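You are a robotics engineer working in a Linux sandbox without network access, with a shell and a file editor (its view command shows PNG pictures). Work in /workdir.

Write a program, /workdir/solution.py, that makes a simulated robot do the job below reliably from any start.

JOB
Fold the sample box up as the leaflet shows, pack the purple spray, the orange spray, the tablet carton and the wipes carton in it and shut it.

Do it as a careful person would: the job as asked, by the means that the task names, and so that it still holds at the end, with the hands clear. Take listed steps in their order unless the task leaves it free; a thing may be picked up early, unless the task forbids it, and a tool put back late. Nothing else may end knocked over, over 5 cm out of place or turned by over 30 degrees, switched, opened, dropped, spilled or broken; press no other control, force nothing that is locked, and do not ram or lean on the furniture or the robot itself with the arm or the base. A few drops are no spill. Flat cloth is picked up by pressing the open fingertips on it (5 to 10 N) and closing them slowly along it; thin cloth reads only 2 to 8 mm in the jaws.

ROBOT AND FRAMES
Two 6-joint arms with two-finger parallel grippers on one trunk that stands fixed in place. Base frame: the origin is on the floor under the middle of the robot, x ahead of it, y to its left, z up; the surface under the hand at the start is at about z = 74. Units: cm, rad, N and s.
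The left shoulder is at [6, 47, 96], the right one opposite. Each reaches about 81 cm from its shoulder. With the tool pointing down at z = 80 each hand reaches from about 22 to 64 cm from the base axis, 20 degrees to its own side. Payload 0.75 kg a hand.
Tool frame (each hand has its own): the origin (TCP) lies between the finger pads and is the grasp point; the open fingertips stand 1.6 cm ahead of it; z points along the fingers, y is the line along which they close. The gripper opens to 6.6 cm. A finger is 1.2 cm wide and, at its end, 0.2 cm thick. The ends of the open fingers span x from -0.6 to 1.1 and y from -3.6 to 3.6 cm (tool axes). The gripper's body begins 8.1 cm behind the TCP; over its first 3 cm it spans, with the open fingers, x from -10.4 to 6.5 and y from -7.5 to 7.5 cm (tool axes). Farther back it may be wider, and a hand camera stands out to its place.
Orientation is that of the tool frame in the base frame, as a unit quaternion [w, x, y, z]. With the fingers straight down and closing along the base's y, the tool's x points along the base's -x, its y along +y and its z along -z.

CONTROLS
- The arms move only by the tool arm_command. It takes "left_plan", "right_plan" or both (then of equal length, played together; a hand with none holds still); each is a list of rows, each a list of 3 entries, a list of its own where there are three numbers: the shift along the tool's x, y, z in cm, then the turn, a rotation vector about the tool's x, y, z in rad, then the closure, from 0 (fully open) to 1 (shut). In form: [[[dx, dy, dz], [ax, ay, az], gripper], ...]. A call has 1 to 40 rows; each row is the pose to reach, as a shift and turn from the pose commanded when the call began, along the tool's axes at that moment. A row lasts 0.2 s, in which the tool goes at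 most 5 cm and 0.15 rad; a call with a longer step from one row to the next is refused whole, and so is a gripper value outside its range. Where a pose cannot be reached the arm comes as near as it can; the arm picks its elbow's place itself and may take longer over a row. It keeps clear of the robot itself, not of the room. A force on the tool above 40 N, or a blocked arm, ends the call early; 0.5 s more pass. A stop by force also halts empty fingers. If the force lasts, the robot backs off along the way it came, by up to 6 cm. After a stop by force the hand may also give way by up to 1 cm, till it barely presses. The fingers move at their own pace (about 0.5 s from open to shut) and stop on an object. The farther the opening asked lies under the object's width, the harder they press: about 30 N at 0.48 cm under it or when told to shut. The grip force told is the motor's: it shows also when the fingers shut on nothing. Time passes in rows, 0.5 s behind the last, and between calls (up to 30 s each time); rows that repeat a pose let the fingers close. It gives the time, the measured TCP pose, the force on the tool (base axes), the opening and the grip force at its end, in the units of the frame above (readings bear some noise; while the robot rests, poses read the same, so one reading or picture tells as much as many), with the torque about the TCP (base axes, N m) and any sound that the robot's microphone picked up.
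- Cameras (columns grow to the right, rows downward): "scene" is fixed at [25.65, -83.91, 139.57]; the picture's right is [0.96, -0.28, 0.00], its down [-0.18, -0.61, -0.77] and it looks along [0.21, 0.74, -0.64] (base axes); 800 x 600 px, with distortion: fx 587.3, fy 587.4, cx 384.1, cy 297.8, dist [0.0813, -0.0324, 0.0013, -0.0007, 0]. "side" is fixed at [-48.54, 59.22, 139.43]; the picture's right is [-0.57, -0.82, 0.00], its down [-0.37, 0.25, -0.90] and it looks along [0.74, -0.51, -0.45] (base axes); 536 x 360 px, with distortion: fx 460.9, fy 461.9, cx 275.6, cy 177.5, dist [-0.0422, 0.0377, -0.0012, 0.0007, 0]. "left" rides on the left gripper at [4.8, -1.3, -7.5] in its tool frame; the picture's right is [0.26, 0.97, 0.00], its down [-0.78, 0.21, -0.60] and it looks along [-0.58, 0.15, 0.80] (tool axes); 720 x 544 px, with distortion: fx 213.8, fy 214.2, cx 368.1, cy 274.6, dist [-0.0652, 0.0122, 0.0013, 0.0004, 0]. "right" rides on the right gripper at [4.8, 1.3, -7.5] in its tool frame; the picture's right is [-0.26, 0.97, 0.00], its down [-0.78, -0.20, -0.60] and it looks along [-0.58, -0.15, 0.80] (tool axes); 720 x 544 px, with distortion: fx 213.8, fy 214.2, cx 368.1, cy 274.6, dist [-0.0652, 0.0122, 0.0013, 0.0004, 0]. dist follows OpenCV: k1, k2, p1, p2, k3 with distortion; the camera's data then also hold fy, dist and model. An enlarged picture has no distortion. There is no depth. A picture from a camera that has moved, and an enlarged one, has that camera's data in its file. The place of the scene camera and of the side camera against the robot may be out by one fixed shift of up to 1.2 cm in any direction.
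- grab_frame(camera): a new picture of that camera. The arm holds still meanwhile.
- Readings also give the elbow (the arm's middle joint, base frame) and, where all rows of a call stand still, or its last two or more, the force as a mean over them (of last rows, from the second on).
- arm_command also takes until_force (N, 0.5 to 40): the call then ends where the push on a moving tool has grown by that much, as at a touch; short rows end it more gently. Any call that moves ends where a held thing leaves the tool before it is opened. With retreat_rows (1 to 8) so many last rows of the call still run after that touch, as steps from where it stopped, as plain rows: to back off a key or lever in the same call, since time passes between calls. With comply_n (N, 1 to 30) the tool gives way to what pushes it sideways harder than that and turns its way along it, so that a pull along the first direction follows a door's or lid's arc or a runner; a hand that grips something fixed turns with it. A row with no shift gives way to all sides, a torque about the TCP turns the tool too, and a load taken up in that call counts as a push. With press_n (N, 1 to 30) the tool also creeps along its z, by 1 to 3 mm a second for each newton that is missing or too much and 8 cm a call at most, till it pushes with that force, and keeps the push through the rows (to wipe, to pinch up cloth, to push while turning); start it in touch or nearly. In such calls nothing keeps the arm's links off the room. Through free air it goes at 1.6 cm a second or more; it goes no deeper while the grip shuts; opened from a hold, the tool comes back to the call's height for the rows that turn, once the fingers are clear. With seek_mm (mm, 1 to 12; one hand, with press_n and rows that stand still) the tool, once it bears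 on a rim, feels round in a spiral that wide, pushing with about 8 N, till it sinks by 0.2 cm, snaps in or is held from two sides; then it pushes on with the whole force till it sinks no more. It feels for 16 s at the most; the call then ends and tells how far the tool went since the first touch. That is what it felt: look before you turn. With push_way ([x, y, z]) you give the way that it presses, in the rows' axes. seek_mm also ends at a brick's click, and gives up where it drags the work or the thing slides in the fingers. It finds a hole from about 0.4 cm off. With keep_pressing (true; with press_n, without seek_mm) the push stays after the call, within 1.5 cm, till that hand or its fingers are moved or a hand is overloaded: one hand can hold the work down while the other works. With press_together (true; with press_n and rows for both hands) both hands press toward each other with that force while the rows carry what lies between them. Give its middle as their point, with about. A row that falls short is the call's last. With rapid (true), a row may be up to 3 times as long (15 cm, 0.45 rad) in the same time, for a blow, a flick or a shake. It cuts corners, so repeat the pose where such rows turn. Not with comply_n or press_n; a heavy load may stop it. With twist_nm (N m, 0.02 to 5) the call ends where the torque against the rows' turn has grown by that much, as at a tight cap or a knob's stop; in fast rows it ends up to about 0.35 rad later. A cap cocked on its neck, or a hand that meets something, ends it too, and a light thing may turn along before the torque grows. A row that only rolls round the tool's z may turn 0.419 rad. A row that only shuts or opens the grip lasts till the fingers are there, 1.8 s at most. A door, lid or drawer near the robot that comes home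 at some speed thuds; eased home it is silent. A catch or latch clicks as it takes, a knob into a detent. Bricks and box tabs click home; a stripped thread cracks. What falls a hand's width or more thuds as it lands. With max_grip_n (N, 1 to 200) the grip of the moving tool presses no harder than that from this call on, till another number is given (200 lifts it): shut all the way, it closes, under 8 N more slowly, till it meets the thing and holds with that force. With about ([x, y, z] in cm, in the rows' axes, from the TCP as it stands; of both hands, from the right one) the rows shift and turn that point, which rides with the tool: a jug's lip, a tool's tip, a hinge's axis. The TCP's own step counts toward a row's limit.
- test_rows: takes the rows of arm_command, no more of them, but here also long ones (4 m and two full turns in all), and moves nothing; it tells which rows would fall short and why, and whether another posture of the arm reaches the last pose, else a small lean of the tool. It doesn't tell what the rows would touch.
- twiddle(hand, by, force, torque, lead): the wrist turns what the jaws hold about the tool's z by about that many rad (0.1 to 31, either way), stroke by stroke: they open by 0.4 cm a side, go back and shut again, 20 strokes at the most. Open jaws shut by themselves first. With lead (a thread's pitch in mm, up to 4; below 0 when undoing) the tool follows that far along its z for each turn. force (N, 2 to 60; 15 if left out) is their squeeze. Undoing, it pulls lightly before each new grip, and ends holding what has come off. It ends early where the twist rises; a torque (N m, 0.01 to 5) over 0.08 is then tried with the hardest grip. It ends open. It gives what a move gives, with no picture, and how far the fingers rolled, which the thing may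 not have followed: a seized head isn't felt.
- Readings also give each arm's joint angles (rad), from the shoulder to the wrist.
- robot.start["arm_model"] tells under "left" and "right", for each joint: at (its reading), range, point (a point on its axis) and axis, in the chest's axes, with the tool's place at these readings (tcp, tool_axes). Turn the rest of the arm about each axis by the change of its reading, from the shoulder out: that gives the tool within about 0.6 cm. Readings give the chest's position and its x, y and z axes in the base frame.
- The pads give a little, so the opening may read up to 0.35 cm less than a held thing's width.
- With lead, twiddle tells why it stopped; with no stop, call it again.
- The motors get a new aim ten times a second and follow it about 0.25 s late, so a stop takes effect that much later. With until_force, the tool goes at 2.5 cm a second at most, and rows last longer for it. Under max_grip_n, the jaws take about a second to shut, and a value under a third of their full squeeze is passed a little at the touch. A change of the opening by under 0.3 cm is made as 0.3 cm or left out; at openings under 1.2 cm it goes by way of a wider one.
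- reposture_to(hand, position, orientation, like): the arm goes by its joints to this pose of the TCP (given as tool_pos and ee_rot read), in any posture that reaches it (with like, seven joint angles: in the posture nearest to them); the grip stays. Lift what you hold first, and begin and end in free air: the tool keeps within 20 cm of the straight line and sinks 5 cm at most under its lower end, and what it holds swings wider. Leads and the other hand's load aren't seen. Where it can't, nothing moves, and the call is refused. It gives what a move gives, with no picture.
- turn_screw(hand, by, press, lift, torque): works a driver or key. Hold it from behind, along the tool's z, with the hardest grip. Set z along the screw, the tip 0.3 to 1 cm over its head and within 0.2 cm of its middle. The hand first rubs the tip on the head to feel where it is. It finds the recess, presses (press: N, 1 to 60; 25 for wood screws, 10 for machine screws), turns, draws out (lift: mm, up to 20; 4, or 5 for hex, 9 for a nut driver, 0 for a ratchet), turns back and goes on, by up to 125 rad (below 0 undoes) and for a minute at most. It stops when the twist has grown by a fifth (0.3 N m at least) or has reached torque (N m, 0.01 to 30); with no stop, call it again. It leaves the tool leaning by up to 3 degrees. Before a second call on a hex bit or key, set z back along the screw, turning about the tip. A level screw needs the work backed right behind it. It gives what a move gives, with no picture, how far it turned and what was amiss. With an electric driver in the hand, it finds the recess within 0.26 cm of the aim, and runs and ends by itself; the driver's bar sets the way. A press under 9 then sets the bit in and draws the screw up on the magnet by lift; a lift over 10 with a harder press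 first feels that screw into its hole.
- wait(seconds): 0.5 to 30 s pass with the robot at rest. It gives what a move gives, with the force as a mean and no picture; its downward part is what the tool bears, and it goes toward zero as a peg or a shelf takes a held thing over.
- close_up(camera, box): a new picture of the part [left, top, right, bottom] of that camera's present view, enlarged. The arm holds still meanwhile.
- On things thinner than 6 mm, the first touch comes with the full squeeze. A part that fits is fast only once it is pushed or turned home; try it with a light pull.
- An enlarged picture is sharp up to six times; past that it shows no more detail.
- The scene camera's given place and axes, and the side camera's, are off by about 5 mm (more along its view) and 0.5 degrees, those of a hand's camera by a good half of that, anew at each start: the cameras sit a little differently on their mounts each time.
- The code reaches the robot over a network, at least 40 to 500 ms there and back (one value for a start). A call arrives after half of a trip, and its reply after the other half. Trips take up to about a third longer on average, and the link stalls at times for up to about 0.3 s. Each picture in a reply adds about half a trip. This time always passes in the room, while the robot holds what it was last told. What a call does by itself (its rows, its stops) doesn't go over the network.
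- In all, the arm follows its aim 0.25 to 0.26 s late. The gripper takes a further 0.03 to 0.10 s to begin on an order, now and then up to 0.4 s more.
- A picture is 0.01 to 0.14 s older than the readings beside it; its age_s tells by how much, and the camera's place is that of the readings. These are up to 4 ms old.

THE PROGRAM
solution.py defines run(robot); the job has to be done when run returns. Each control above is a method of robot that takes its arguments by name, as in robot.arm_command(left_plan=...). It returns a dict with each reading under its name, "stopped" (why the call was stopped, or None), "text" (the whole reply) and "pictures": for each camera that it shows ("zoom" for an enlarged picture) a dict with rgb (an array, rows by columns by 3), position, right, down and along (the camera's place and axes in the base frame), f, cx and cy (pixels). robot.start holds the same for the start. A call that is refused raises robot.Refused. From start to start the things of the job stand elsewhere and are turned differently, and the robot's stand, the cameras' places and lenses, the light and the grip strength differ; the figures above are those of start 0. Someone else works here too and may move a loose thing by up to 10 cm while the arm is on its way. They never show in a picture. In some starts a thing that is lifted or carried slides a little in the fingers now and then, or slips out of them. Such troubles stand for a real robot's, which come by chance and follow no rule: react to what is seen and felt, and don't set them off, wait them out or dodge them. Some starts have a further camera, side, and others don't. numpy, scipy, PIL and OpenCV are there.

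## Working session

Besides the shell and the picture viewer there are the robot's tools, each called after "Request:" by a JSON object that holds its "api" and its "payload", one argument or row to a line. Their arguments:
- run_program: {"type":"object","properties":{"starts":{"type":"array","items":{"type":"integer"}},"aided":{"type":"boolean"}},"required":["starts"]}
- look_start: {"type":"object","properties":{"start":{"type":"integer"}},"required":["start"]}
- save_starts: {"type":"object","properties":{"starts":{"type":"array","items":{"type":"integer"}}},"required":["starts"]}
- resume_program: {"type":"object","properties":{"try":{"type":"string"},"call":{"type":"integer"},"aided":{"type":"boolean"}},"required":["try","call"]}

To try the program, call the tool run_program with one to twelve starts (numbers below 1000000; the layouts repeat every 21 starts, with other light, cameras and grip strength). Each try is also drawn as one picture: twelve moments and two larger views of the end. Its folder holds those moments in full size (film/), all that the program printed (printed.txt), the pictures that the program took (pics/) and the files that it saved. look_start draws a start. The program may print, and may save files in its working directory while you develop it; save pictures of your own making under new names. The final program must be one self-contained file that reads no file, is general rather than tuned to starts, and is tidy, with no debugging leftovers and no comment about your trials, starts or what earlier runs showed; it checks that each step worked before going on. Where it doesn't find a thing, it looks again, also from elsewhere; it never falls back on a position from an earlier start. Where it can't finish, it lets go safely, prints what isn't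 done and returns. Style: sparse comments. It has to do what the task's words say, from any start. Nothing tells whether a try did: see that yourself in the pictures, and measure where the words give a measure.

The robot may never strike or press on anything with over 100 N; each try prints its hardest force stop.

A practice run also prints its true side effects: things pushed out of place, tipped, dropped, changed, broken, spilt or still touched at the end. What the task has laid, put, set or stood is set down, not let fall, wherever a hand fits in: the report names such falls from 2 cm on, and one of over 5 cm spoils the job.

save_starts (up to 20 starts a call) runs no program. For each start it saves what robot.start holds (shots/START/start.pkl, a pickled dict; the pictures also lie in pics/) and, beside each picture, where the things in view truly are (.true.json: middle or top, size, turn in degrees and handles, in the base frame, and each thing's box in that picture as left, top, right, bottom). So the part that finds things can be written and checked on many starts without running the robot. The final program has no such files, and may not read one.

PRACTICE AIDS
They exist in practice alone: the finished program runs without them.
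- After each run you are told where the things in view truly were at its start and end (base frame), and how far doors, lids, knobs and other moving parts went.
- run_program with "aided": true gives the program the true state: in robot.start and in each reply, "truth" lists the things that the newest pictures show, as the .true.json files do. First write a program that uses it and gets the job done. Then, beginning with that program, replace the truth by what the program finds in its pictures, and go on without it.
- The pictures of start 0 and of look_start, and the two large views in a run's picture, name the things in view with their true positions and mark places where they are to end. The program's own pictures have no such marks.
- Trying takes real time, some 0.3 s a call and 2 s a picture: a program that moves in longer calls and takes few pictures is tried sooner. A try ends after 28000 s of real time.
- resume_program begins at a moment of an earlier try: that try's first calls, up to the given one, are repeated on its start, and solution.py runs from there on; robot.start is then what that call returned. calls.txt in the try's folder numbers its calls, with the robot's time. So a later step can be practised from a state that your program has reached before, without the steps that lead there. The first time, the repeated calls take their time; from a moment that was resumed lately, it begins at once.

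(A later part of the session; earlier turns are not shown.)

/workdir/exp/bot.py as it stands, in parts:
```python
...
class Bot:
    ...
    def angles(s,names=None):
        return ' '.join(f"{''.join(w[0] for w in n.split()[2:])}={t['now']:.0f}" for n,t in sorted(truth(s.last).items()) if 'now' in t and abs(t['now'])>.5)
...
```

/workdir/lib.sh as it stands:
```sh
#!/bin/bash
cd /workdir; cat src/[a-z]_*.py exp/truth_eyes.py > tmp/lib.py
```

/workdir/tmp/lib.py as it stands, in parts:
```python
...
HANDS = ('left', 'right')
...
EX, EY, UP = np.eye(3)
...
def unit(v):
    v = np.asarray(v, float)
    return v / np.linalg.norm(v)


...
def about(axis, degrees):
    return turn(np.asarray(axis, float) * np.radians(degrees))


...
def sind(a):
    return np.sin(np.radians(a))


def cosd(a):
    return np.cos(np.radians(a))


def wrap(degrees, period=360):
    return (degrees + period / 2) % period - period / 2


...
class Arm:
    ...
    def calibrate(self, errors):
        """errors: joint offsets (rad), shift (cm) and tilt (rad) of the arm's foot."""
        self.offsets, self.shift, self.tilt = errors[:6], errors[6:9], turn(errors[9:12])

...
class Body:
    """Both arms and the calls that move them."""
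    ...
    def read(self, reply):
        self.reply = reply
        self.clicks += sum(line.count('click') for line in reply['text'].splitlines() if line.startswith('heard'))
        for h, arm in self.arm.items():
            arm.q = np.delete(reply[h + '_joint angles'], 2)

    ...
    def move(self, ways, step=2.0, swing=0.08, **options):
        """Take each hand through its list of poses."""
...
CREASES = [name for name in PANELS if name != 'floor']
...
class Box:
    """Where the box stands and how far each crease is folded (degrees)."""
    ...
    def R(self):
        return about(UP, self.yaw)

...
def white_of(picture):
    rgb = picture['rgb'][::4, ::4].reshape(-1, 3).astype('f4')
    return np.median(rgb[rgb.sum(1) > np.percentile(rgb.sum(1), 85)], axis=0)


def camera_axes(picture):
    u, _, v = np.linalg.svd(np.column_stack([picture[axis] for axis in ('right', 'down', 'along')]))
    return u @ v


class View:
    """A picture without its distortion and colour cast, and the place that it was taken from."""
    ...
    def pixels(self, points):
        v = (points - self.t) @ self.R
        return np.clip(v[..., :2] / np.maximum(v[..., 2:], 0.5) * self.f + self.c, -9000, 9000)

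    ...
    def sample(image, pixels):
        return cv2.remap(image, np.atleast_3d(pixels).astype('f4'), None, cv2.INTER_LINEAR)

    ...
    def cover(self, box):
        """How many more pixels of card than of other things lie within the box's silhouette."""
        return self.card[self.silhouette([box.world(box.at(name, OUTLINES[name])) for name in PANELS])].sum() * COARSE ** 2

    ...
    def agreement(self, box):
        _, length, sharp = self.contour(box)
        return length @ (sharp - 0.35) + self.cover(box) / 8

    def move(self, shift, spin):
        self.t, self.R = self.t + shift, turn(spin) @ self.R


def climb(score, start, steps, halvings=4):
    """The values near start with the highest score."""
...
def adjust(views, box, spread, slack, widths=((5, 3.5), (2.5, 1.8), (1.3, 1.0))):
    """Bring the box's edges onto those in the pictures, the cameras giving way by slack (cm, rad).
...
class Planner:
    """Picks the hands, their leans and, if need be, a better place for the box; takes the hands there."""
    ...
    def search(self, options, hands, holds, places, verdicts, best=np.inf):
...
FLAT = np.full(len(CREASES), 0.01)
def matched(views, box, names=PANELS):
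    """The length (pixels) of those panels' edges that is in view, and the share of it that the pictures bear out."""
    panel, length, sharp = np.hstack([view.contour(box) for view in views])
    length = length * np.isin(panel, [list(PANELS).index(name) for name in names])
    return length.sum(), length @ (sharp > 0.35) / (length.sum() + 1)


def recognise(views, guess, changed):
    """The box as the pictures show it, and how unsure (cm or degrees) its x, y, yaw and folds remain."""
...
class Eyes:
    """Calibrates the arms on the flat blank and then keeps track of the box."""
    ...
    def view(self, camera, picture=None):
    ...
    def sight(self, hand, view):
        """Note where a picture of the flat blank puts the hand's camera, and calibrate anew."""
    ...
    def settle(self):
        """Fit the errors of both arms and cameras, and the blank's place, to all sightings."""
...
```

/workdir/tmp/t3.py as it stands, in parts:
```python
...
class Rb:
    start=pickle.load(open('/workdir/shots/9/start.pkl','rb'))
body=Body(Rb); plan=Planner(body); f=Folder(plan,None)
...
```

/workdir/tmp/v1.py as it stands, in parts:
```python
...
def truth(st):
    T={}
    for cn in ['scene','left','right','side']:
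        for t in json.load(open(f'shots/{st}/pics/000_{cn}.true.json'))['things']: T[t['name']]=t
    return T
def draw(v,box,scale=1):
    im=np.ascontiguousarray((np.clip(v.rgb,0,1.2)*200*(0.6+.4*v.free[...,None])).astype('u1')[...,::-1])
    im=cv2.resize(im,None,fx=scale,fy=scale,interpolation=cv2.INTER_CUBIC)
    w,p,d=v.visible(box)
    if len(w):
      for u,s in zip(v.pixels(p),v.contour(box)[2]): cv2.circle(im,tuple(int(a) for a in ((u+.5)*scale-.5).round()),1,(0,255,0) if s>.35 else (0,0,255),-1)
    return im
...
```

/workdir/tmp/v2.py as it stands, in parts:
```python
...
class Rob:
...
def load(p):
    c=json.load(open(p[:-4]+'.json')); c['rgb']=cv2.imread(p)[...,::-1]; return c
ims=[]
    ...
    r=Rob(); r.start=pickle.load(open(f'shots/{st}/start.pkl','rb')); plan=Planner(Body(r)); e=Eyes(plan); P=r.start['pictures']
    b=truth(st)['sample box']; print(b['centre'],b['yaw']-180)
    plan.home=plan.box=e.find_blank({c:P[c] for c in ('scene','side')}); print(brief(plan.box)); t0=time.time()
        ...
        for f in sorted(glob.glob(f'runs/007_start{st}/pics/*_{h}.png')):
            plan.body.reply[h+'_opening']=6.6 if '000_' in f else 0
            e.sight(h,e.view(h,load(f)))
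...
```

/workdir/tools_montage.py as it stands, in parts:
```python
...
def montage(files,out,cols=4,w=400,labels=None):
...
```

View /workdir/tmp/m.png

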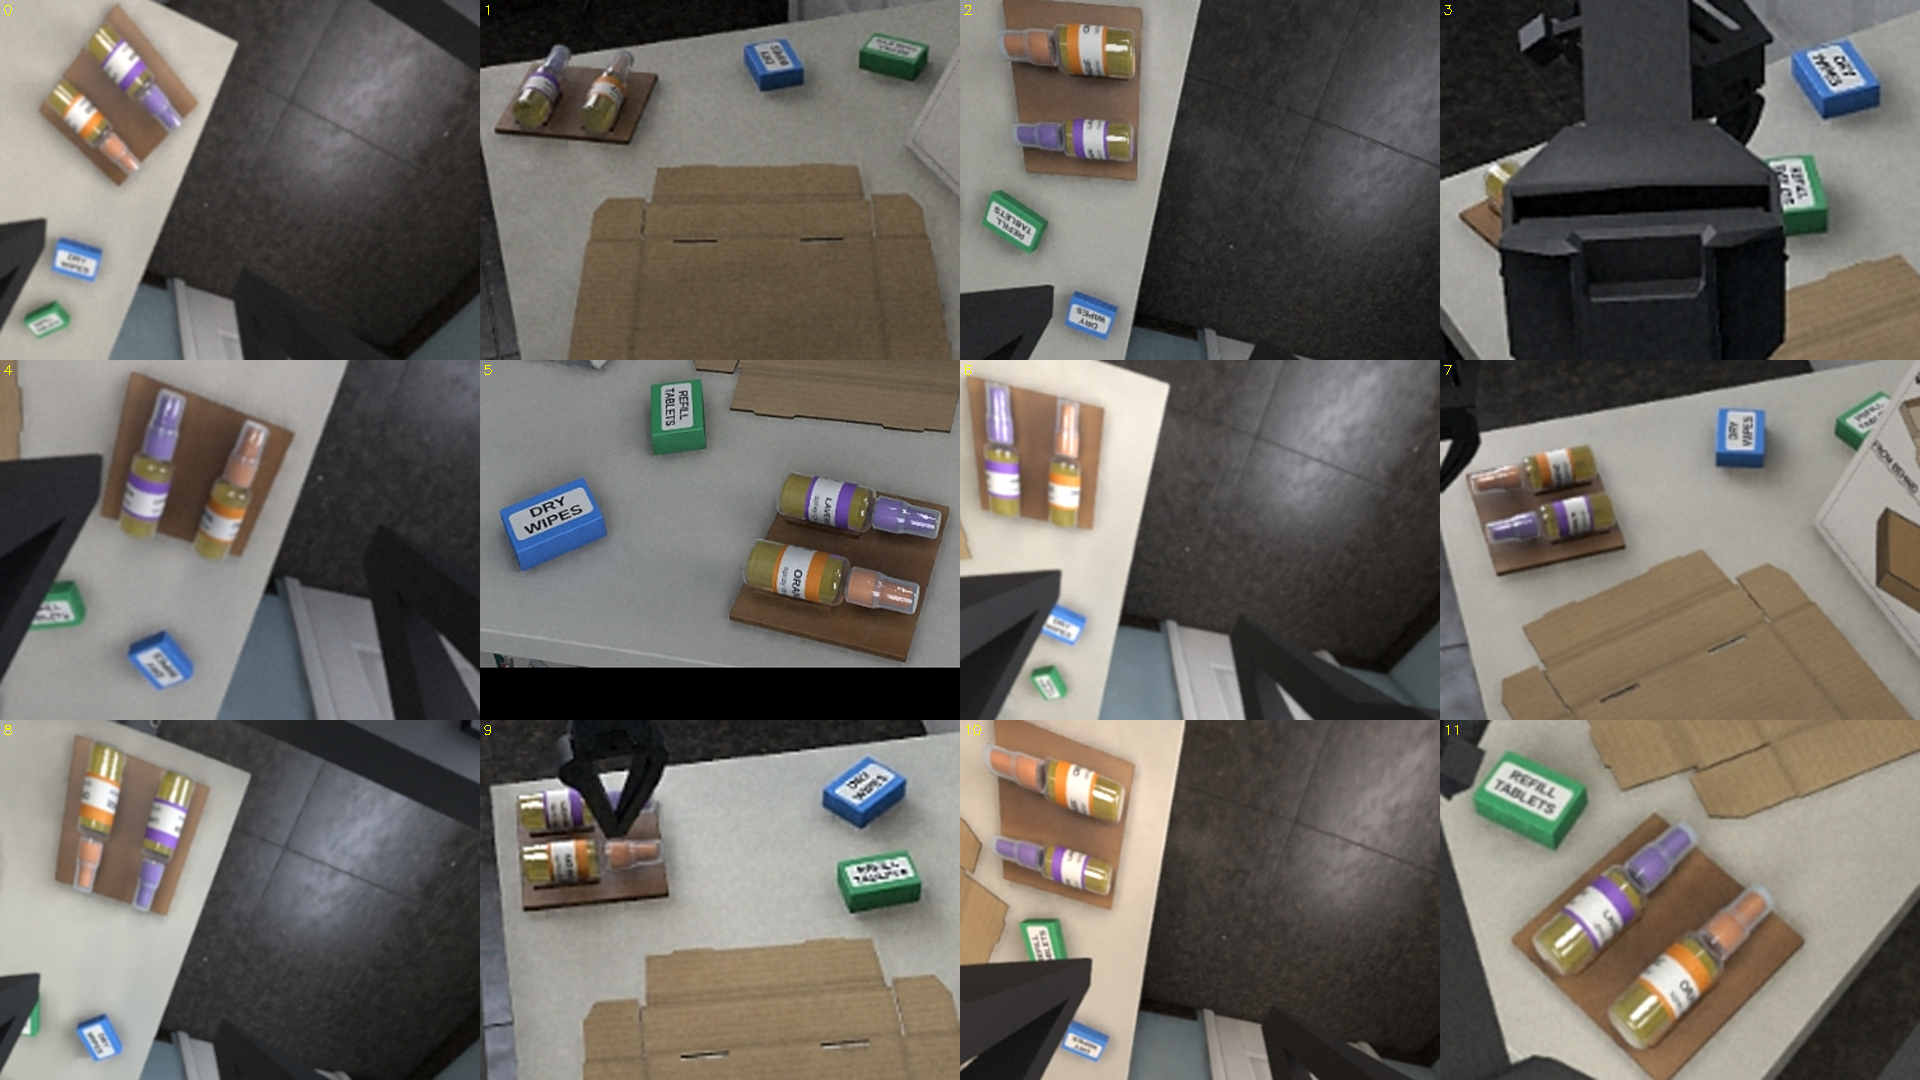

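```bash
cd /workdir; ls runs/077_start9 runs/077_start9/pics | head -30; cat runs/077_start9/printed.txt | cut -c1-170 | head -70; grep -c grab runs/077_start9/calls.txt; ls runs/074*/pics | wc -l
```

```text
runs/077_start9:
calls.txt
film
film.png
pics
printed.txt
solution.py

runs/077_start9/pics:
000_left.json
000_left.png
000_right.json
000_right.png
000_scene.json
000_scene.png
000_side.json
000_side.png
008_right.json
008_right.png
021_right.json
021_right.png
026_right.json
026_right.png
040_right.json
040_right.png
045_right.json
045_right.png
060_right.json
060_right.png
065_right.json
right lean 0 plan 43 peak 29 P 25 38/5.33(5.72)/7N slid -0.3 | (35.7,-10.4,-3) side+=15
right lean 0 plan 66 peak 29 P 24 65/4.77 65/4.77(4.95)/4N slid -0.2 | (35.4,-10.6,-4) side+=30
right lean 0 plan 85 peak 28 P 27 94/3.48 94/3.48(4.29)/0N slid -0.1 | (33.7,-10.6,-4) side+=47
right lean 0 plan 149 peak 29 P 26 100/3.15 139/1.26 139/1.26(1.22)/8N slid 0.0 | (33.5,-10.6,-4) side+=73
right lean 0 plan 165 peak 27 P 26 148/1.29 148/1.29(1.16)/11N slid 0.1 | (33.2,-10.6,-4) side+=82
right lean 0 plan 165 peak 25 P 29 162/1.41 162/1.41(1.19)/19N slid 0.0 | (33.1,-10.6,-4) side+=90
right lean -12 plan 43 peak 34 P 23 36/4.96(5.72)/6N slid -0.1 | (38.9,-10.0,-5) side-=13
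right lean -12 plan 64 peak 34 P 19 59/4.66 59/4.66(5.02)/5N slid 0.0 | (40.3,-9.7,-5) side-=27
right lean -12 plan 82 peak 33 P 24 85/3.74 85/3.74(4.43)/0N slid 0.0 | (41.2,-9.8,-5) side-=42
right lean -12 plan 129 peak 33 P 25 113/2.37 130/1.44 130/1.44(1.74)/0N slid 0.0 | (41.6,-9.8,-5) side-=69
right lean -12 plan 161 peak 33 P 21 157/1.44 157/1.44(1.31)/14N slid 0.1 | (38.5,-9.8,-2) side-=82
right lean -12 plan 165 peak 33 P 20 161/1.37 161/1.37(1.19)/18N slid 0.1 | (38.7,-9.8,-2) side-=88
left ear plan 171 bent (160, 82) | (33.2,-8.1,2) side+=82 fore ear+=83
left ear plan 182 bent (172, 82) | (33.3,-8.1,2) side+=82 fore ear+=92
left ear plan 171 bent (94, 94) | (35.7,-9.8,14) side-=94 fore ear-=94
right ear plan 171 bent (161, 79) | (35.8,-9.8,14) side+=79 rear ear+=83
right ear plan 182 bent (172, 76) | (35.8,-9.9,14) side+=76 rear ear+=92
stopped in row 18 (right hand): the force on the tool passed its limit at 40 N, of 27 rows
right ear plan 171 bent (157, 80) | (37.9,-8.3,18) side-=78 rear ear-=82
right ear plan 182 bent (172, 66) | (37.9,-8.3,18) side-=70 rear ear-=93
right straighten | (37.5,-8.4,18) side+=91 side-=70
right straighten | (37.4,-8.4,18) side+=90 side-=89
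  lifted right + op 0.18 N 32.9 | (37.5,-8.3,18) side+=82 side-=89
  down | (37.3,-8.4,18) front=4 rim=2 inner=2 side+=90 side-=89
  up | (37.3,-8.4,18) front=58 rim=8 inner=7 side+=90 side-=89
left prise | (37.2,-8.5,18) front=26 rim=1 inner=1 side+=89 side-=89
  55,19 op 0.18 N 0.1 F [-9. 16.  5.]  | (31.9,-8.3,20) front=60 rim=9 inner=8 side+=89 side-=67 fore ear+=92 fore ear-=76
  86,26 op 0.18 N 0.0 F [-10.  19.   4.]  | (31.9,-8.3,20) front=91 rim=12 inner=10 side+=89 side-=68 fore ear+=103 fore ear-=95
  85,48 op 0.59 N 0.5 F [-7. 11.  4.]  | (31.9,-8.3,20) front=91 rim=45 inner=12 side+=89 side-=75 fore ear+=106 fore ear-=104
  84,71 op 4.51 N 1.6 F [ 0. -0.  7.]  | (31.9,-8.3,20) front=79 rim=90 inner=18 side+=90 side-=90 fore ear+=92 fore ear-=89
  86,90 op 4.0 N 1.8 F [ 0. -2. -1.]  | (31.9,-8.3,20) front=89 rim=97 inner=61 side+=91 side-=90 fore ear+=90 fore ear-=90
  89,90 op 2.77 N 2.2 F [-6.  7. -1.]  | (31.9,-8.3,20) front=89 rim=97 inner=61 side+=91 side-=90 fore ear+=90 fore ear-=90
  91,90 op 1.63 N 21.1 F [ 11. -21.  -7.]  | (31.9,-8.2,20) front=90 rim=76 inner=91 side+=91 side-=90 fore ear+=90 fore ear-=90
  seat op 0.93 N 11.5 clicks 0 | (31.9,-8.3,20) front=90 rim=74 inner=106
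  seat op 0.96 N 8.0 clicks 2 | (31.9,-8.3,20) front=90 rim=80 inner=100
left front lean 12 | (31.8,-8.4,20) front=90 rim=80 inner=99
right lean -24 plan 51 peak 27 P 24 0/4.48(5.48)/0N slid -0.6 | (31.2,-8.7,20) wing+=0
right lean -24 plan 51 peak 27 P 24 0/4.51(5.48)/0N slid -0.6 | (30.6,-9.1,20) wing+=0
right lean -24 plan 51 peak 26 P 26 0/4.44(5.48)/0N slid -0.8 | (29.8,-9.6,21) wing+=0
right lean -24 plan 51 peak 26 P 25 0/4.74(5.48)/0N slid -0.4 | (29.5,-9.8,20) wing+=0
right lean -24 plan 51 peak 26 P 26 0/4.44(5.48)/0N slid -0.1 | (29.4,-9.9,19) wing+=0
right lean -24 plan 51 peak 25 P 25 0/4.48(5.48)/0N slid -0.1 | (29.3,-10.0,18) wing+=0
right lean -24 plan 51 peak 25 P 26 0/4.62(5.48)/0N slid -0.1 | (29.1,-9.9,16) wing+=0
right lean -24 plan 51 peak 25 P 23 0/4.4(5.48)/0N slid -0.0 | (29.0,-9.9,15) wing+=0
right lean -24 plan 51 peak 24 P 26 0/4.59(5.48)/0N slid -0.0 | (28.9,-10.0,14) wing+=0
Traceback (most recent call last):
  File "solution.py", line 1232, in run
    f.raise_flap(['wing' + m], (0, 2, -2), 68, 80, 166)
    ~~~~~~~~~~~~^^^^^^^^^^^^^^^^^^^^^^^^^^^^^^^^^^^^^^^
  File "solution.py", line 999, in raise_flap
    self.crease(chain, low, high, lambda goal: self.stroke(chain, spots, goal), most)
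    ~~~~~~~~~~~^^^^^^^^^^^^^^^^^^^^^^^^^^^^^^^^^^^^^^^^^^^^^^^^^^^^^^^^^^^^^^^^^^^^^^
  File "solution.py", line 996, in crease
    raise Trouble(f'the {chain[0]} does not stay up')
<run_path>.Trouble: the wing+ does not stay up
82
160
```

```bash
cd /workdir; ./lib.sh; cat > tmp/v3.py <<'E'
exec(open('tmp/v2.py').read().split("ims=[]")[0])
import re
r=Rob(); r.start=pickle.load(open('shots/9/start.pkl','rb')); plan=Planner(Body(r)); e=Eyes(plan); Eyes.debug=lambda *a:None
P=r.start['pictures']; b=truth(9)['sample box']; plan.home=plan.box=Box(*b['centre'][:2],wrap(b['yaw']-180)); e.anchor=1e-3
if not glob.glob('tmp/cal9.pkl'):
    for h in HANDS:
        for f in sorted(glob.glob(f'runs/007_start9/pics/*_{h}.png')):
            plan.body.reply[h+'_opening']=6.6 if '000_' in f else 0
            e.sight(h,e.view(h,load(f)))
    e.settle(); pickle.dump(e.errors,open('tmp/cal9.pkl','wb'))
e.errors=pickle.load(open('tmp/cal9.pkl','rb'))
for h in HANDS: plan.body.arm[h].calibrate(e.errors[h]); plan.body.reply[h+'_opening']=6.6
states=[plan.home]
for line in open('runs/077_start9/printed.txt'):
    m=re.search(r'\| \(([-\d.]+),([-\d.]+),([-\d]+)\) (.*)',line)
    if m and line[0]!=' ':
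        ch={k.strip():float(v) for k,v in re.findall(r'([a-z +-]+)=([-\d]+)',m[4])}
        states.append(Box(*map(float,m.groups()[:3]),{**states[-1].angles,**ch}))
rng=np.random.default_rng(0); ims=[]
files=sorted(glob.glob('runs/077_start9/pics/*_left.png')+glob.glob('runs/077_start9/pics/*_right.png'),key=lambda f:int(f.split('/')[-1].split('_')[0]))[2:]
for f in files:
    h=f.split('_')[-1][:-4]; v=e.view(h,load(f))
    sc=[v.agreement(adjust([copy.copy(v)],s,np.r_[.2,.2,.6,[.01]*14],(.05,.001),((1.5,),))[0]) for s in states]; k=int(np.argmax(sc)); s=states[k]
    if k==0: continue
    ch=[n for n in CREASES if abs(s.angles[n]-states[k-1].angles[n])>3]
    guess=Box(s.x+rng.normal()*.7,s.y+rng.normal()*.7,s.yaw+rng.normal()*3,{**s.angles,**{n:max(s.angles[n]+rng.normal()*10,0) for n in ch}})
    t0=time.time(); box,doubt=recognise([v],guess,ch); dt=time.time()-t0
    print(f.split('/')[-1],k,np.array([box.x-s.x,box.y-s.y,box.yaw-s.yaw]),doubt[:3],' '.join(f'{n}={s.angles[n]:.0f}:{box.angles[n]-s.angles[n]:.1f}({doubt[3+CREASES.index(n)]:.1f})' for n in ch),'m %d %.2f t %.1f'%(*matched([v],box),dt))
    ims.append(draw(v,box))
montage(ims[3::6][:12],'tmp/m.png',4,480)
E
PYTHONPATH=$PYTHONPATH:. python3 tmp/v3.py
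```

```text
021_right.png 1 [0.34 0.1  0.31] [0.15 0.17 0.47] side+=15:-14.3(1.5) m 764 0.99 t 0.2
026_right.png 1 [0.52 0.13 0.24] [0.11 0.13 0.18] side+=15:-15.9(2.3) m 697 0.95 t 0.3
040_right.png 1 [ 0.11  0.08 -0.26] [0.11 0.14 0.21] side+=15:-1.7(2.1) m 510 0.98 t 0.2
045_right.png 1 [ 0.07  0.09 -0.14] [0.11 0.13 0.18] side+=15:-2.0(3.0) m 706 0.93 t 0.3
060_right.png 2 [ 0.08  0.18 -0.08] [0.12 0.16 0.21] side+=30:-0.5(3.1) m 545 0.85 t 0.2
065_right.png 2 [0.08 0.17 0.04] [0.11 0.13 0.17] side+=30:2.1(1.5) m 1042 0.90 t 0.2
080_right.png 3 [ 0.28  0.09 -0.64] [0.12 0.22 0.24] side+=47:8.0(1.9) m 722 0.89 t 0.2
085_right.png 3 [ 0.11 -0.01 -0.05] [0.11 0.24 0.21] side+=47:1.7(1.1) m 896 0.90 t 0.2
103_right.png 4 [0.08 0.15 0.1 ] [0.12 0.27 0.24] side+=73:1.3(0.9) m 789 0.91 t 0.2
108_right.png 4 [0.07 0.04 0.03] [0.11 0.22 0.21] side+=73:1.1(0.7) m 944 0.90 t 0.3
123_right.png 5 [ 0.12  0.26 -0.37] [0.13 0.26 0.25] side+=82:1.2(0.8) m 789 0.85 t 0.2
128_right.png 5 [ 0.03 -0.09 -0.08] [0.11 0.25 0.22] side+=82:0.5(0.6) m 833 0.93 t 0.2
142_right.png 6 [0.15 0.14 0.13] [0.13 0.33 0.28] side+=90:1.0(0.7) m 761 0.70 t 0.2
147_right.png 6 [-0.21  0.01  0.35] [0.13 0.16 0.34] side+=90:-4.4(1.4) m 987 0.98 t 0.2
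159_right.png 7 [-0.59 -0.02  0.12] [0.12 0.15 0.29] side-=13:-9.0(15.0) m 989 0.96 t 0.3
163_right.png 7 [-0.47 -0.12 -0.07] [0.12 0.24 0.29] side-=13:-9.1(4.8) m 935 0.95 t 0.2
178_right.png 7 [ 0.05  0.01 -0.28] [0.12 0.24 0.32] side-=13:5.2(5.2) m 434 0.98 t 0.2
183_right.png 7 [-0.05  0.08 -0.47] [0.13 0.16 0.32] side-=13:1.8(15.0) m 870 0.95 t 0.2
194_right.png 8 [-0.51  0.11 -0.23] [0.13 0.15 0.3 ] side-=27:-10.7(15.0) m 876 0.96 t 0.2
199_right.png 8 [-0.37  0.24 -0.42] [0.11 0.24 0.17] side-=27:-15.1(2.6) m 1357 0.95 t 0.3
213_right.png 8 [ 0.04  0.07 -0.07] [0.11 0.14 0.2 ] side-=27:0.8(3.2) m 699 0.92 t 0.2
217_right.png 8 [0.13 0.22 0.13] [0.11 0.23 0.17] side-=27:-3.5(1.3) m 1474 0.94 t 0.3
231_right.png 9 [ 0.04  0.01 -0.24] [0.11 0.14 0.19] side-=42:-3.1(2.0) m 908 0.94 t 0.3
238_right.png 9 [ 0.02 -0.1  -0.57] [0.11 0.15 0.19] side-=42:-1.9(1.3) m 1251 0.96 t 0.3
254_right.png 10 [ 0.03 -0.07 -0.3 ] [0.12 0.17 0.21] side-=69:-1.4(0.9) m 914 0.99 t 0.2
258_right.png 10 [ 0.04 -0.01  0.63] [0.12 0.17 0.33] side-=69:-5.0(3.0) m 1014 0.94 t 0.3
270_right.png 7 [-0.63  0.3   2.83] [0.11 0.16 0.28] side-=13:55.8(1.0) m 1248 0.93 t 0.3
274_right.png 8 [-1.98 -0.05  2.14] [0.11 0.17 0.19] side-=27:40.9(0.7) m 1268 0.98 t 0.3
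288_right.png 11 [ 0.08  0.27 -0.46] [0.12 0.2  0.23] side-=82:-2.3(0.8) m 960 0.95 t 0.3
293_right.png 11 [-0.1   0.26  0.05] [0.12 0.2  0.2 ] side-=82:1.6(0.7) m 1269 0.85 t 0.3
306_right.png 12 [ 0.26  0.39 -0.52] [0.12 0.21 0.23] side-=88:-2.7(0.7) m 958 0.94 t 0.3
311_right.png 12 [0.03 0.1  0.28] [0.12 0.18 0.32] side-=88:1.4(1.0) m 1080 0.86 t 0.3
322_right.png 13 [-0.05  0.05  0.1 ] [0.11 0.16 0.19] side+=82:2.9(1.4) fore ear+=83:3.6(15.0) m 1505 0.88 t 0.5
335_left.png 13 [-0.17  0.18  0.39] [0.12 0.12 0.2 ] side+=82:4.2(0.6) fore ear+=83:12.2(1.6) m 1640 0.78 t 0.5
353_left.png 13 [-0.25 -0.02 -0.24] [0.12 0.12 0.23] side+=82:-3.9(0.8) fore ear+=83:1.9(1.2) m 1388 0.83 t 0.5
368_left.png 13 [-0.09 -0.03  0.  ] [0.12 0.12 0.22] side+=82:-2.2(0.8) fore ear+=83:-0.2(0.9) m 1252 0.90 t 0.5
386_left.png 14 [-0.17 -0.02 -0.48] [0.12 0.12 0.2 ] fore ear+=92:0.6(0.9) m 1332 0.86 t 0.3
394_right.png 13 [-0.02  0.04 -0.22] [0.12 0.18 0.3 ] side+=82:-4.9(1.9) fore ear+=83:3.0(15.0) m 1054 0.84 t 0.5
405_right.png 14 [ 2.41  0.36 -1.16] [0.12 0.18 0.29] fore ear+=92:5.1(15.0) m 954 0.84 t 0.3
418_left.png 7 [-2.49  1.5   3.96] [1.5 1.5 4. ] side-=13:68.0(15.0) m 1011 0.46 t 0.3
435_left.png 15 [ 0.04 -0.05 -0.19] [0.13 0.12 0.25] side-=94:-1.4(0.9) fore ear-=94:1.6(1.1) m 1051 0.88 t 0.5
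449_right.png 15 [-0.01  0.02  0.01] [0.13 0.16 0.25] side-=94:2.4(15.0) fore ear-=94:-1.5(1.3) m 1242 0.98 t 0.5
467_right.png 16 [-0.03  0.07  0.21] [0.11 0.12 0.16] rear ear+=83:-1.1(1.1) m 1831 0.91 t 0.3
479_right.png 16 [-0.08 -0.07  0.17] [0.12 0.16 0.24] rear ear+=83:-0.0(1.3) m 1115 0.95 t 0.3
497_right.png 17 [-0.07  0.04  0.2 ] [0.12 0.15 0.23] rear ear+=92:-1.1(1.3) m 1140 0.95 t 0.3
514_right.png 16 [-0.02 -0.01 -0.06] [0.12 0.15 0.17] rear ear+=83:-19.4(15.0) m 1070 0.95 t 0.2
532_right.png 18 [-0.18  0.29 -0.46] [0.11 0.14 0.15] side-=78:16.7(0.4) rear ear-=82:-80.1(1.2) m 1360 0.92 t 0.5
546_right.png 21 [ 0.37  0.09 -0.46] [0.12 0.14 0.19] side-=89:6.2(0.6) m 1097 0.84 t 0.3
564_right.png 18 [-0.03  0.17 -0.13] [0.13 0.14 0.24] side-=78:-2.9(1.0) rear ear-=82:-2.4(1.2) m 1270 0.78 t 0.5
576_right.png 18 [-0.11  0.09 -0.14] [0.11 0.12 0.15] side-=78:0.8(0.5) rear ear-=82:-1.2(1.2) m 2009 0.84 t 0.6
594_right.png 19 [ 0.    0.05 -0.35] [0.12 0.12 0.16] side-=70:-0.4(0.6) rear ear-=93:-1.8(1.2) m 2048 0.76 t 0.6
601_right.png 19 [ 0.03 -0.03 -0.21] [0.11 0.12 0.17] side-=70:-4.4(3.2) rear ear-=93:12.0(15.0) m 1920 0.87 t 0.5
609_right.png 20 [-0.05 -0.01  0.09] [0.11 0.12 0.16] side+=91:-0.4(0.5) m 2055 0.91 t 0.3
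615_right.png 20 [-0.09 -0.05  0.12] [0.11 0.11 0.19] side+=91:-2.5(1.2) m 1788 0.86 t 0.3
622_right.png 21 [-0.06 -0.04  0.36] [0.12 0.12 0.21] side-=89:0.7(0.8) m 1553 0.89 t 0.3
635_left.png 21 [0.01 0.05 0.17] [0.12 0.11 0.18] side-=89:-2.3(15.0) m 1307 0.84 t 0.3
659_left.png 22 [ 0.07  0.02 -0.26] [0.13 0.13 0.17] front=26:0.0(0.8) m 1525 0.75 t 0.3
666_right.png 22 [-0.15 -0.05 -0.14] [0.12 0.12 0.25] front=26:0.9(1.3) m 1321 0.76 t 0.3
678_right.png 13 [-2.06  3.62 19.32] [1.5 1.5 4. ] side+=82:3.3(1.3) fore ear+=83:34.0(15.0) m 1370 0.46 t 0.5
682_right.png 13 [-2.23  3.98 19.28] [1.5 1.5 4. ] side+=82:3.5(1.3) fore ear+=83:37.0(15.0) m 957 0.50 t 0.5
693_right.png 6 [-2.74  6.33 24.03] [1.5 1.5 4. ] side+=90:-4.7(1.3) m 1174 0.50 t 0.3
703_left.png 5 [-0.81  1.02 -0.98] [1.5 1.5 4. ] side+=82:-10.0(15.0) m 1139 0.23 t 0.3
741_left.png 23 [ 0.01  0.24 -0.55] [0.12 0.12 0.19] front=90:2.1(15.0) rim=80:-8.5(8.8) inner=99:24.6(8.2) m 1234 0.88 t 0.8
748_right.png 23 [-0.06  0.01 -0.01] [0.13 0.12 0.21] front=90:11.3(15.0) rim=80:-55.8(15.0) inner=99:-5.7(12.6) m 1220 0.95 t 0.7
762_right.png 25 [0.46 0.4  0.2 ] [0.13 0.15 0.25]  m 709 0.93 t 0.1
766_right.png 24 [-0.08  0.06  0.13] [0.13 0.12 0.22]  m 1073 0.97 t 0.1
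779_right.png 25 [-0.1   0.07  0.39] [0.12 0.15 0.24]  m 722 0.92 t 0.0
783_right.png 25 [-0.09  0.06  0.46] [0.13 0.12 0.23]  m 1105 0.96 t 0.1
796_right.png 27 [0.19 0.28 1.05] [0.12 0.15 0.25]  m 718 0.94 t 0.1
800_right.png 26 [-0.09  0.11  0.01] [0.13 0.12 0.22]  m 1068 0.96 t 0.1
814_right.png 28 [-0.04  0.17  1.05] [0.12 0.15 0.24]  m 736 0.93 t 0.1
818_right.png 28 [0.06 0.25 1.06] [0.13 0.12 0.22]  m 1086 0.97 t 0.0
831_right.png 29 [0.01 0.25 0.86] [0.12 0.15 0.24]  m 738 0.93 t 0.0
835_right.png 29 [-0.01  0.29  0.97] [0.13 0.12 0.22]  m 1096 0.95 t 0.1
849_right.png 29 [-0.08  0.2  -0.51] [0.13 0.15 0.24]  m 740 0.91 t 0.0
853_right.png 29 [-0.02  0.17 -0.38] [0.13 0.12 0.21]  m 1102 0.96 t 0.1
866_right.png 31 [0.08 0.08 1.27] [0.13 0.15 0.25]  m 731 0.91 t 0.0
870_right.png 31 [0.05 0.07 1.45] [0.13 0.12 0.22]  m 1120 0.96 t 0.1
883_right.png 32 [0.11 0.18 0.98] [0.13 0.15 0.25]  m 743 0.91 t 0.0
887_right.png 32 [0.13 0.21 1.03] [0.13 0.12 0.21]  m 1108 0.96 t 0.0
901_right.png 32 [-0.01  0.15 -0.23] [0.13 0.15 0.24]  m 751 0.92 t 0.0
```

View /workdir/tmp/m.png

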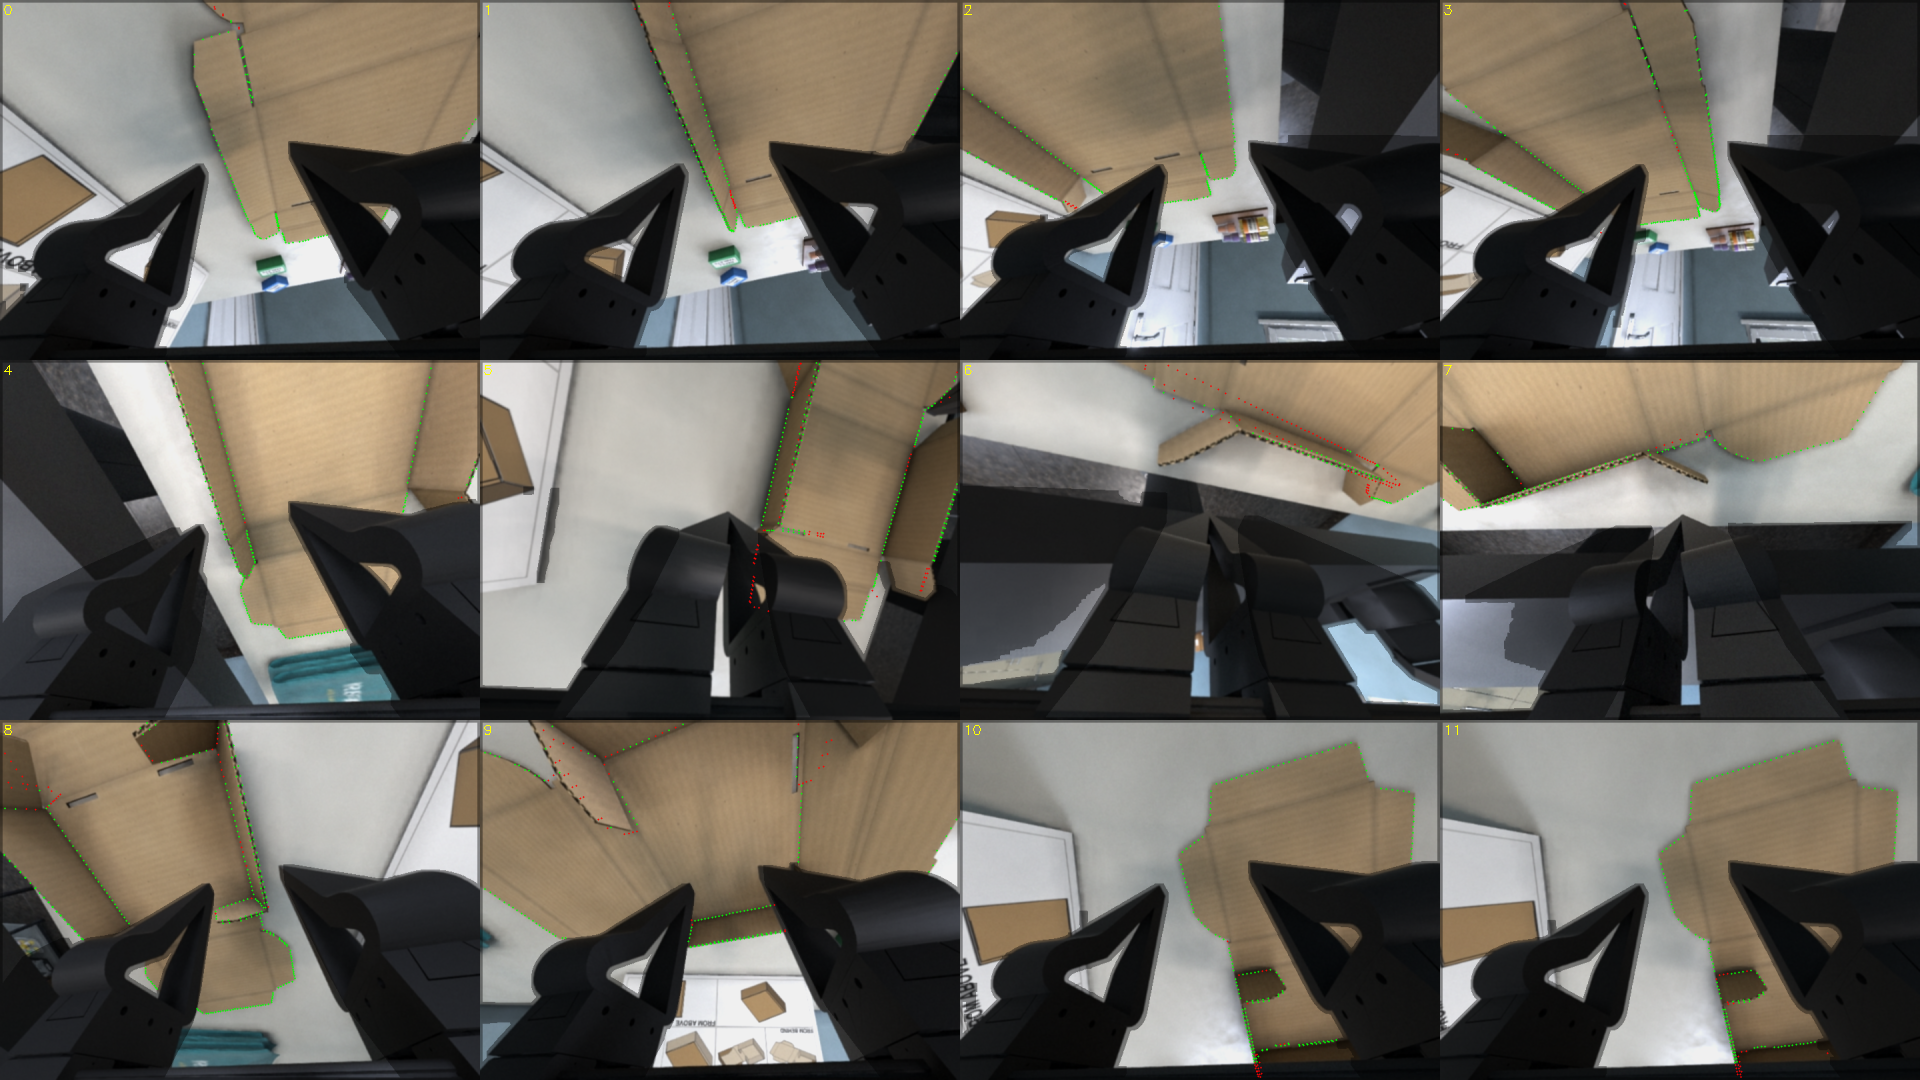

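```bash
cd /workdir; cat > tmp/g1.py <<'E'
exec(open('tmp/v2.py').read().split("ims=[]")[0])
rows=[]; cart=[]
for st in range(20):
    S=pickle.load(open(f'shots/{st}/start.pkl','rb')); T=truth(st); b=T['sample box']; tb=Box(*b['centre'][:2],wrap(b['yaw']-180))
    p=S['pictures']['scene']; v=View(p,white_of(p),camera_axes(p),np.array(p['position']))
    def score(c):
        m=copy.copy(v); m.move(c[:3],c[3:]/100); return m.cover(tb)-30*c@c
    c=climb(score,np.zeros(6),np.eye(6),2)[0]; v.move(c[:3],c[3:]/100)
    for _ in range(2): adjust([v],tb,np.r_[1e-3,1e-3,1e-3,FLAT],(1.,.01))
    tiles=[]
    for n in ('purple spray','orange spray'):
        g=T[n]; ax=np.array([-sind(g['yaw']),cosd(g['yaw']),0]); c=np.array(g['centre']); lat=unit(np.cross(ax,v.t-c))
        s,l=np.meshgrid(np.arange(-7,7,.1),np.arange(-2.5,2.5,.1))
        tiles.append(v.sample(v.rgb,v.pixels(c+s[...,None]*ax+l[...,None]*lat)))
    for n in ('tablet carton','wipes carton'):
        g=T[n]; R=about(UP,g['yaw']); c=np.array(g['centre'])+UP*g['size'][2]/2
        s,l=np.meshgrid(np.arange(-4,4,.1),np.arange(-2.5,2.5,.1))
        tiles.append(v.sample(v.rgb,v.pixels(c+s[...,None]*R[:,0]+l[...,None]*R[:,1])))
    rows.append(np.hstack(tiles))
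rows=np.array(rows); med=np.median(rows,0)
im=np.hstack([np.vstack(rows[:10]),np.vstack(rows[10:])]); im=np.vstack([im,np.hstack([med,med*0])])
cv2.imwrite('tmp/m.png',cv2.resize((np.clip(im,0,1.2)*200).astype('u1')[...,::-1],None,fx=2,fy=2))
for k in range(10,130,4): print('%.1f'%(-7+k*.1),med[25,k],med[25,140+k])
print(med[25,280+14],med[8,320],med[25,360+14],med[6,400])
E
PYTHONPATH=$PYTHONPATH:. python3 tmp/g1.py
```

```text
-6.0 [0.77 0.73 0.55] [0.78 0.7  0.59]
-5.6 [0.79 0.73 0.49] [0.81 0.75 0.5 ]
-5.2 [0.71 0.63 0.38] [0.73 0.64 0.39]
-4.8 [0.68 0.61 0.33] [0.63 0.58 0.33]
-4.4 [0.66 0.59 0.32] [0.61 0.55 0.33]
-4.0 [0.64 0.58 0.35] [0.61 0.56 0.34]
-3.6 [0.66 0.59 0.42] [0.64 0.57 0.37]
-3.2 [0.69 0.63 0.58] [0.77 0.64 0.43]
-2.8 [0.76 0.73 0.73] [0.83 0.77 0.67]
-2.4 [0.79 0.77 0.76] [0.79 0.79 0.7 ]
-2.0 [0.78 0.77 0.78] [0.83 0.77 0.76]
-1.6 [0.72 0.65 0.71] [0.82 0.68 0.53]
-1.2 [0.74 0.66 0.79] [0.94 0.75 0.53]
-0.8 [0.58 0.51 0.66] [0.88 0.61 0.36]
-0.4 [0.56 0.51 0.55] [0.84 0.58 0.33]
0.0 [0.66 0.56 0.5 ] [0.75 0.61 0.37]
0.4 [0.66 0.54 0.47] [0.67 0.56 0.38]
0.8 [0.63 0.56 0.53] [0.62 0.55 0.44]
1.2 [0.52 0.48 0.51] [0.58 0.51 0.45]
1.6 [0.49 0.46 0.55] [0.63 0.51 0.41]
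2.0 [0.51 0.48 0.63] [0.73 0.54 0.45]
2.4 [0.53 0.48 0.64] [0.77 0.56 0.48]
2.8 [0.54 0.49 0.68] [0.74 0.57 0.5 ]
3.2 [0.53 0.5  0.68] [0.73 0.56 0.49]
3.6 [0.57 0.53 0.7 ] [0.75 0.58 0.53]
4.0 [0.55 0.52 0.7 ] [0.74 0.57 0.51]
4.4 [0.55 0.5  0.71] [0.76 0.57 0.5 ]
4.8 [0.53 0.5  0.7 ] [0.77 0.58 0.5 ]
5.2 [0.61 0.57 0.75] [0.78 0.61 0.53]
5.6 [0.7  0.68 0.84] [0.83 0.74 0.68]
[0.76 0.97 0.86] [0.48 0.84 0.63] [0.94 1.02 1.21] [0.45 0.74 1.16]
```

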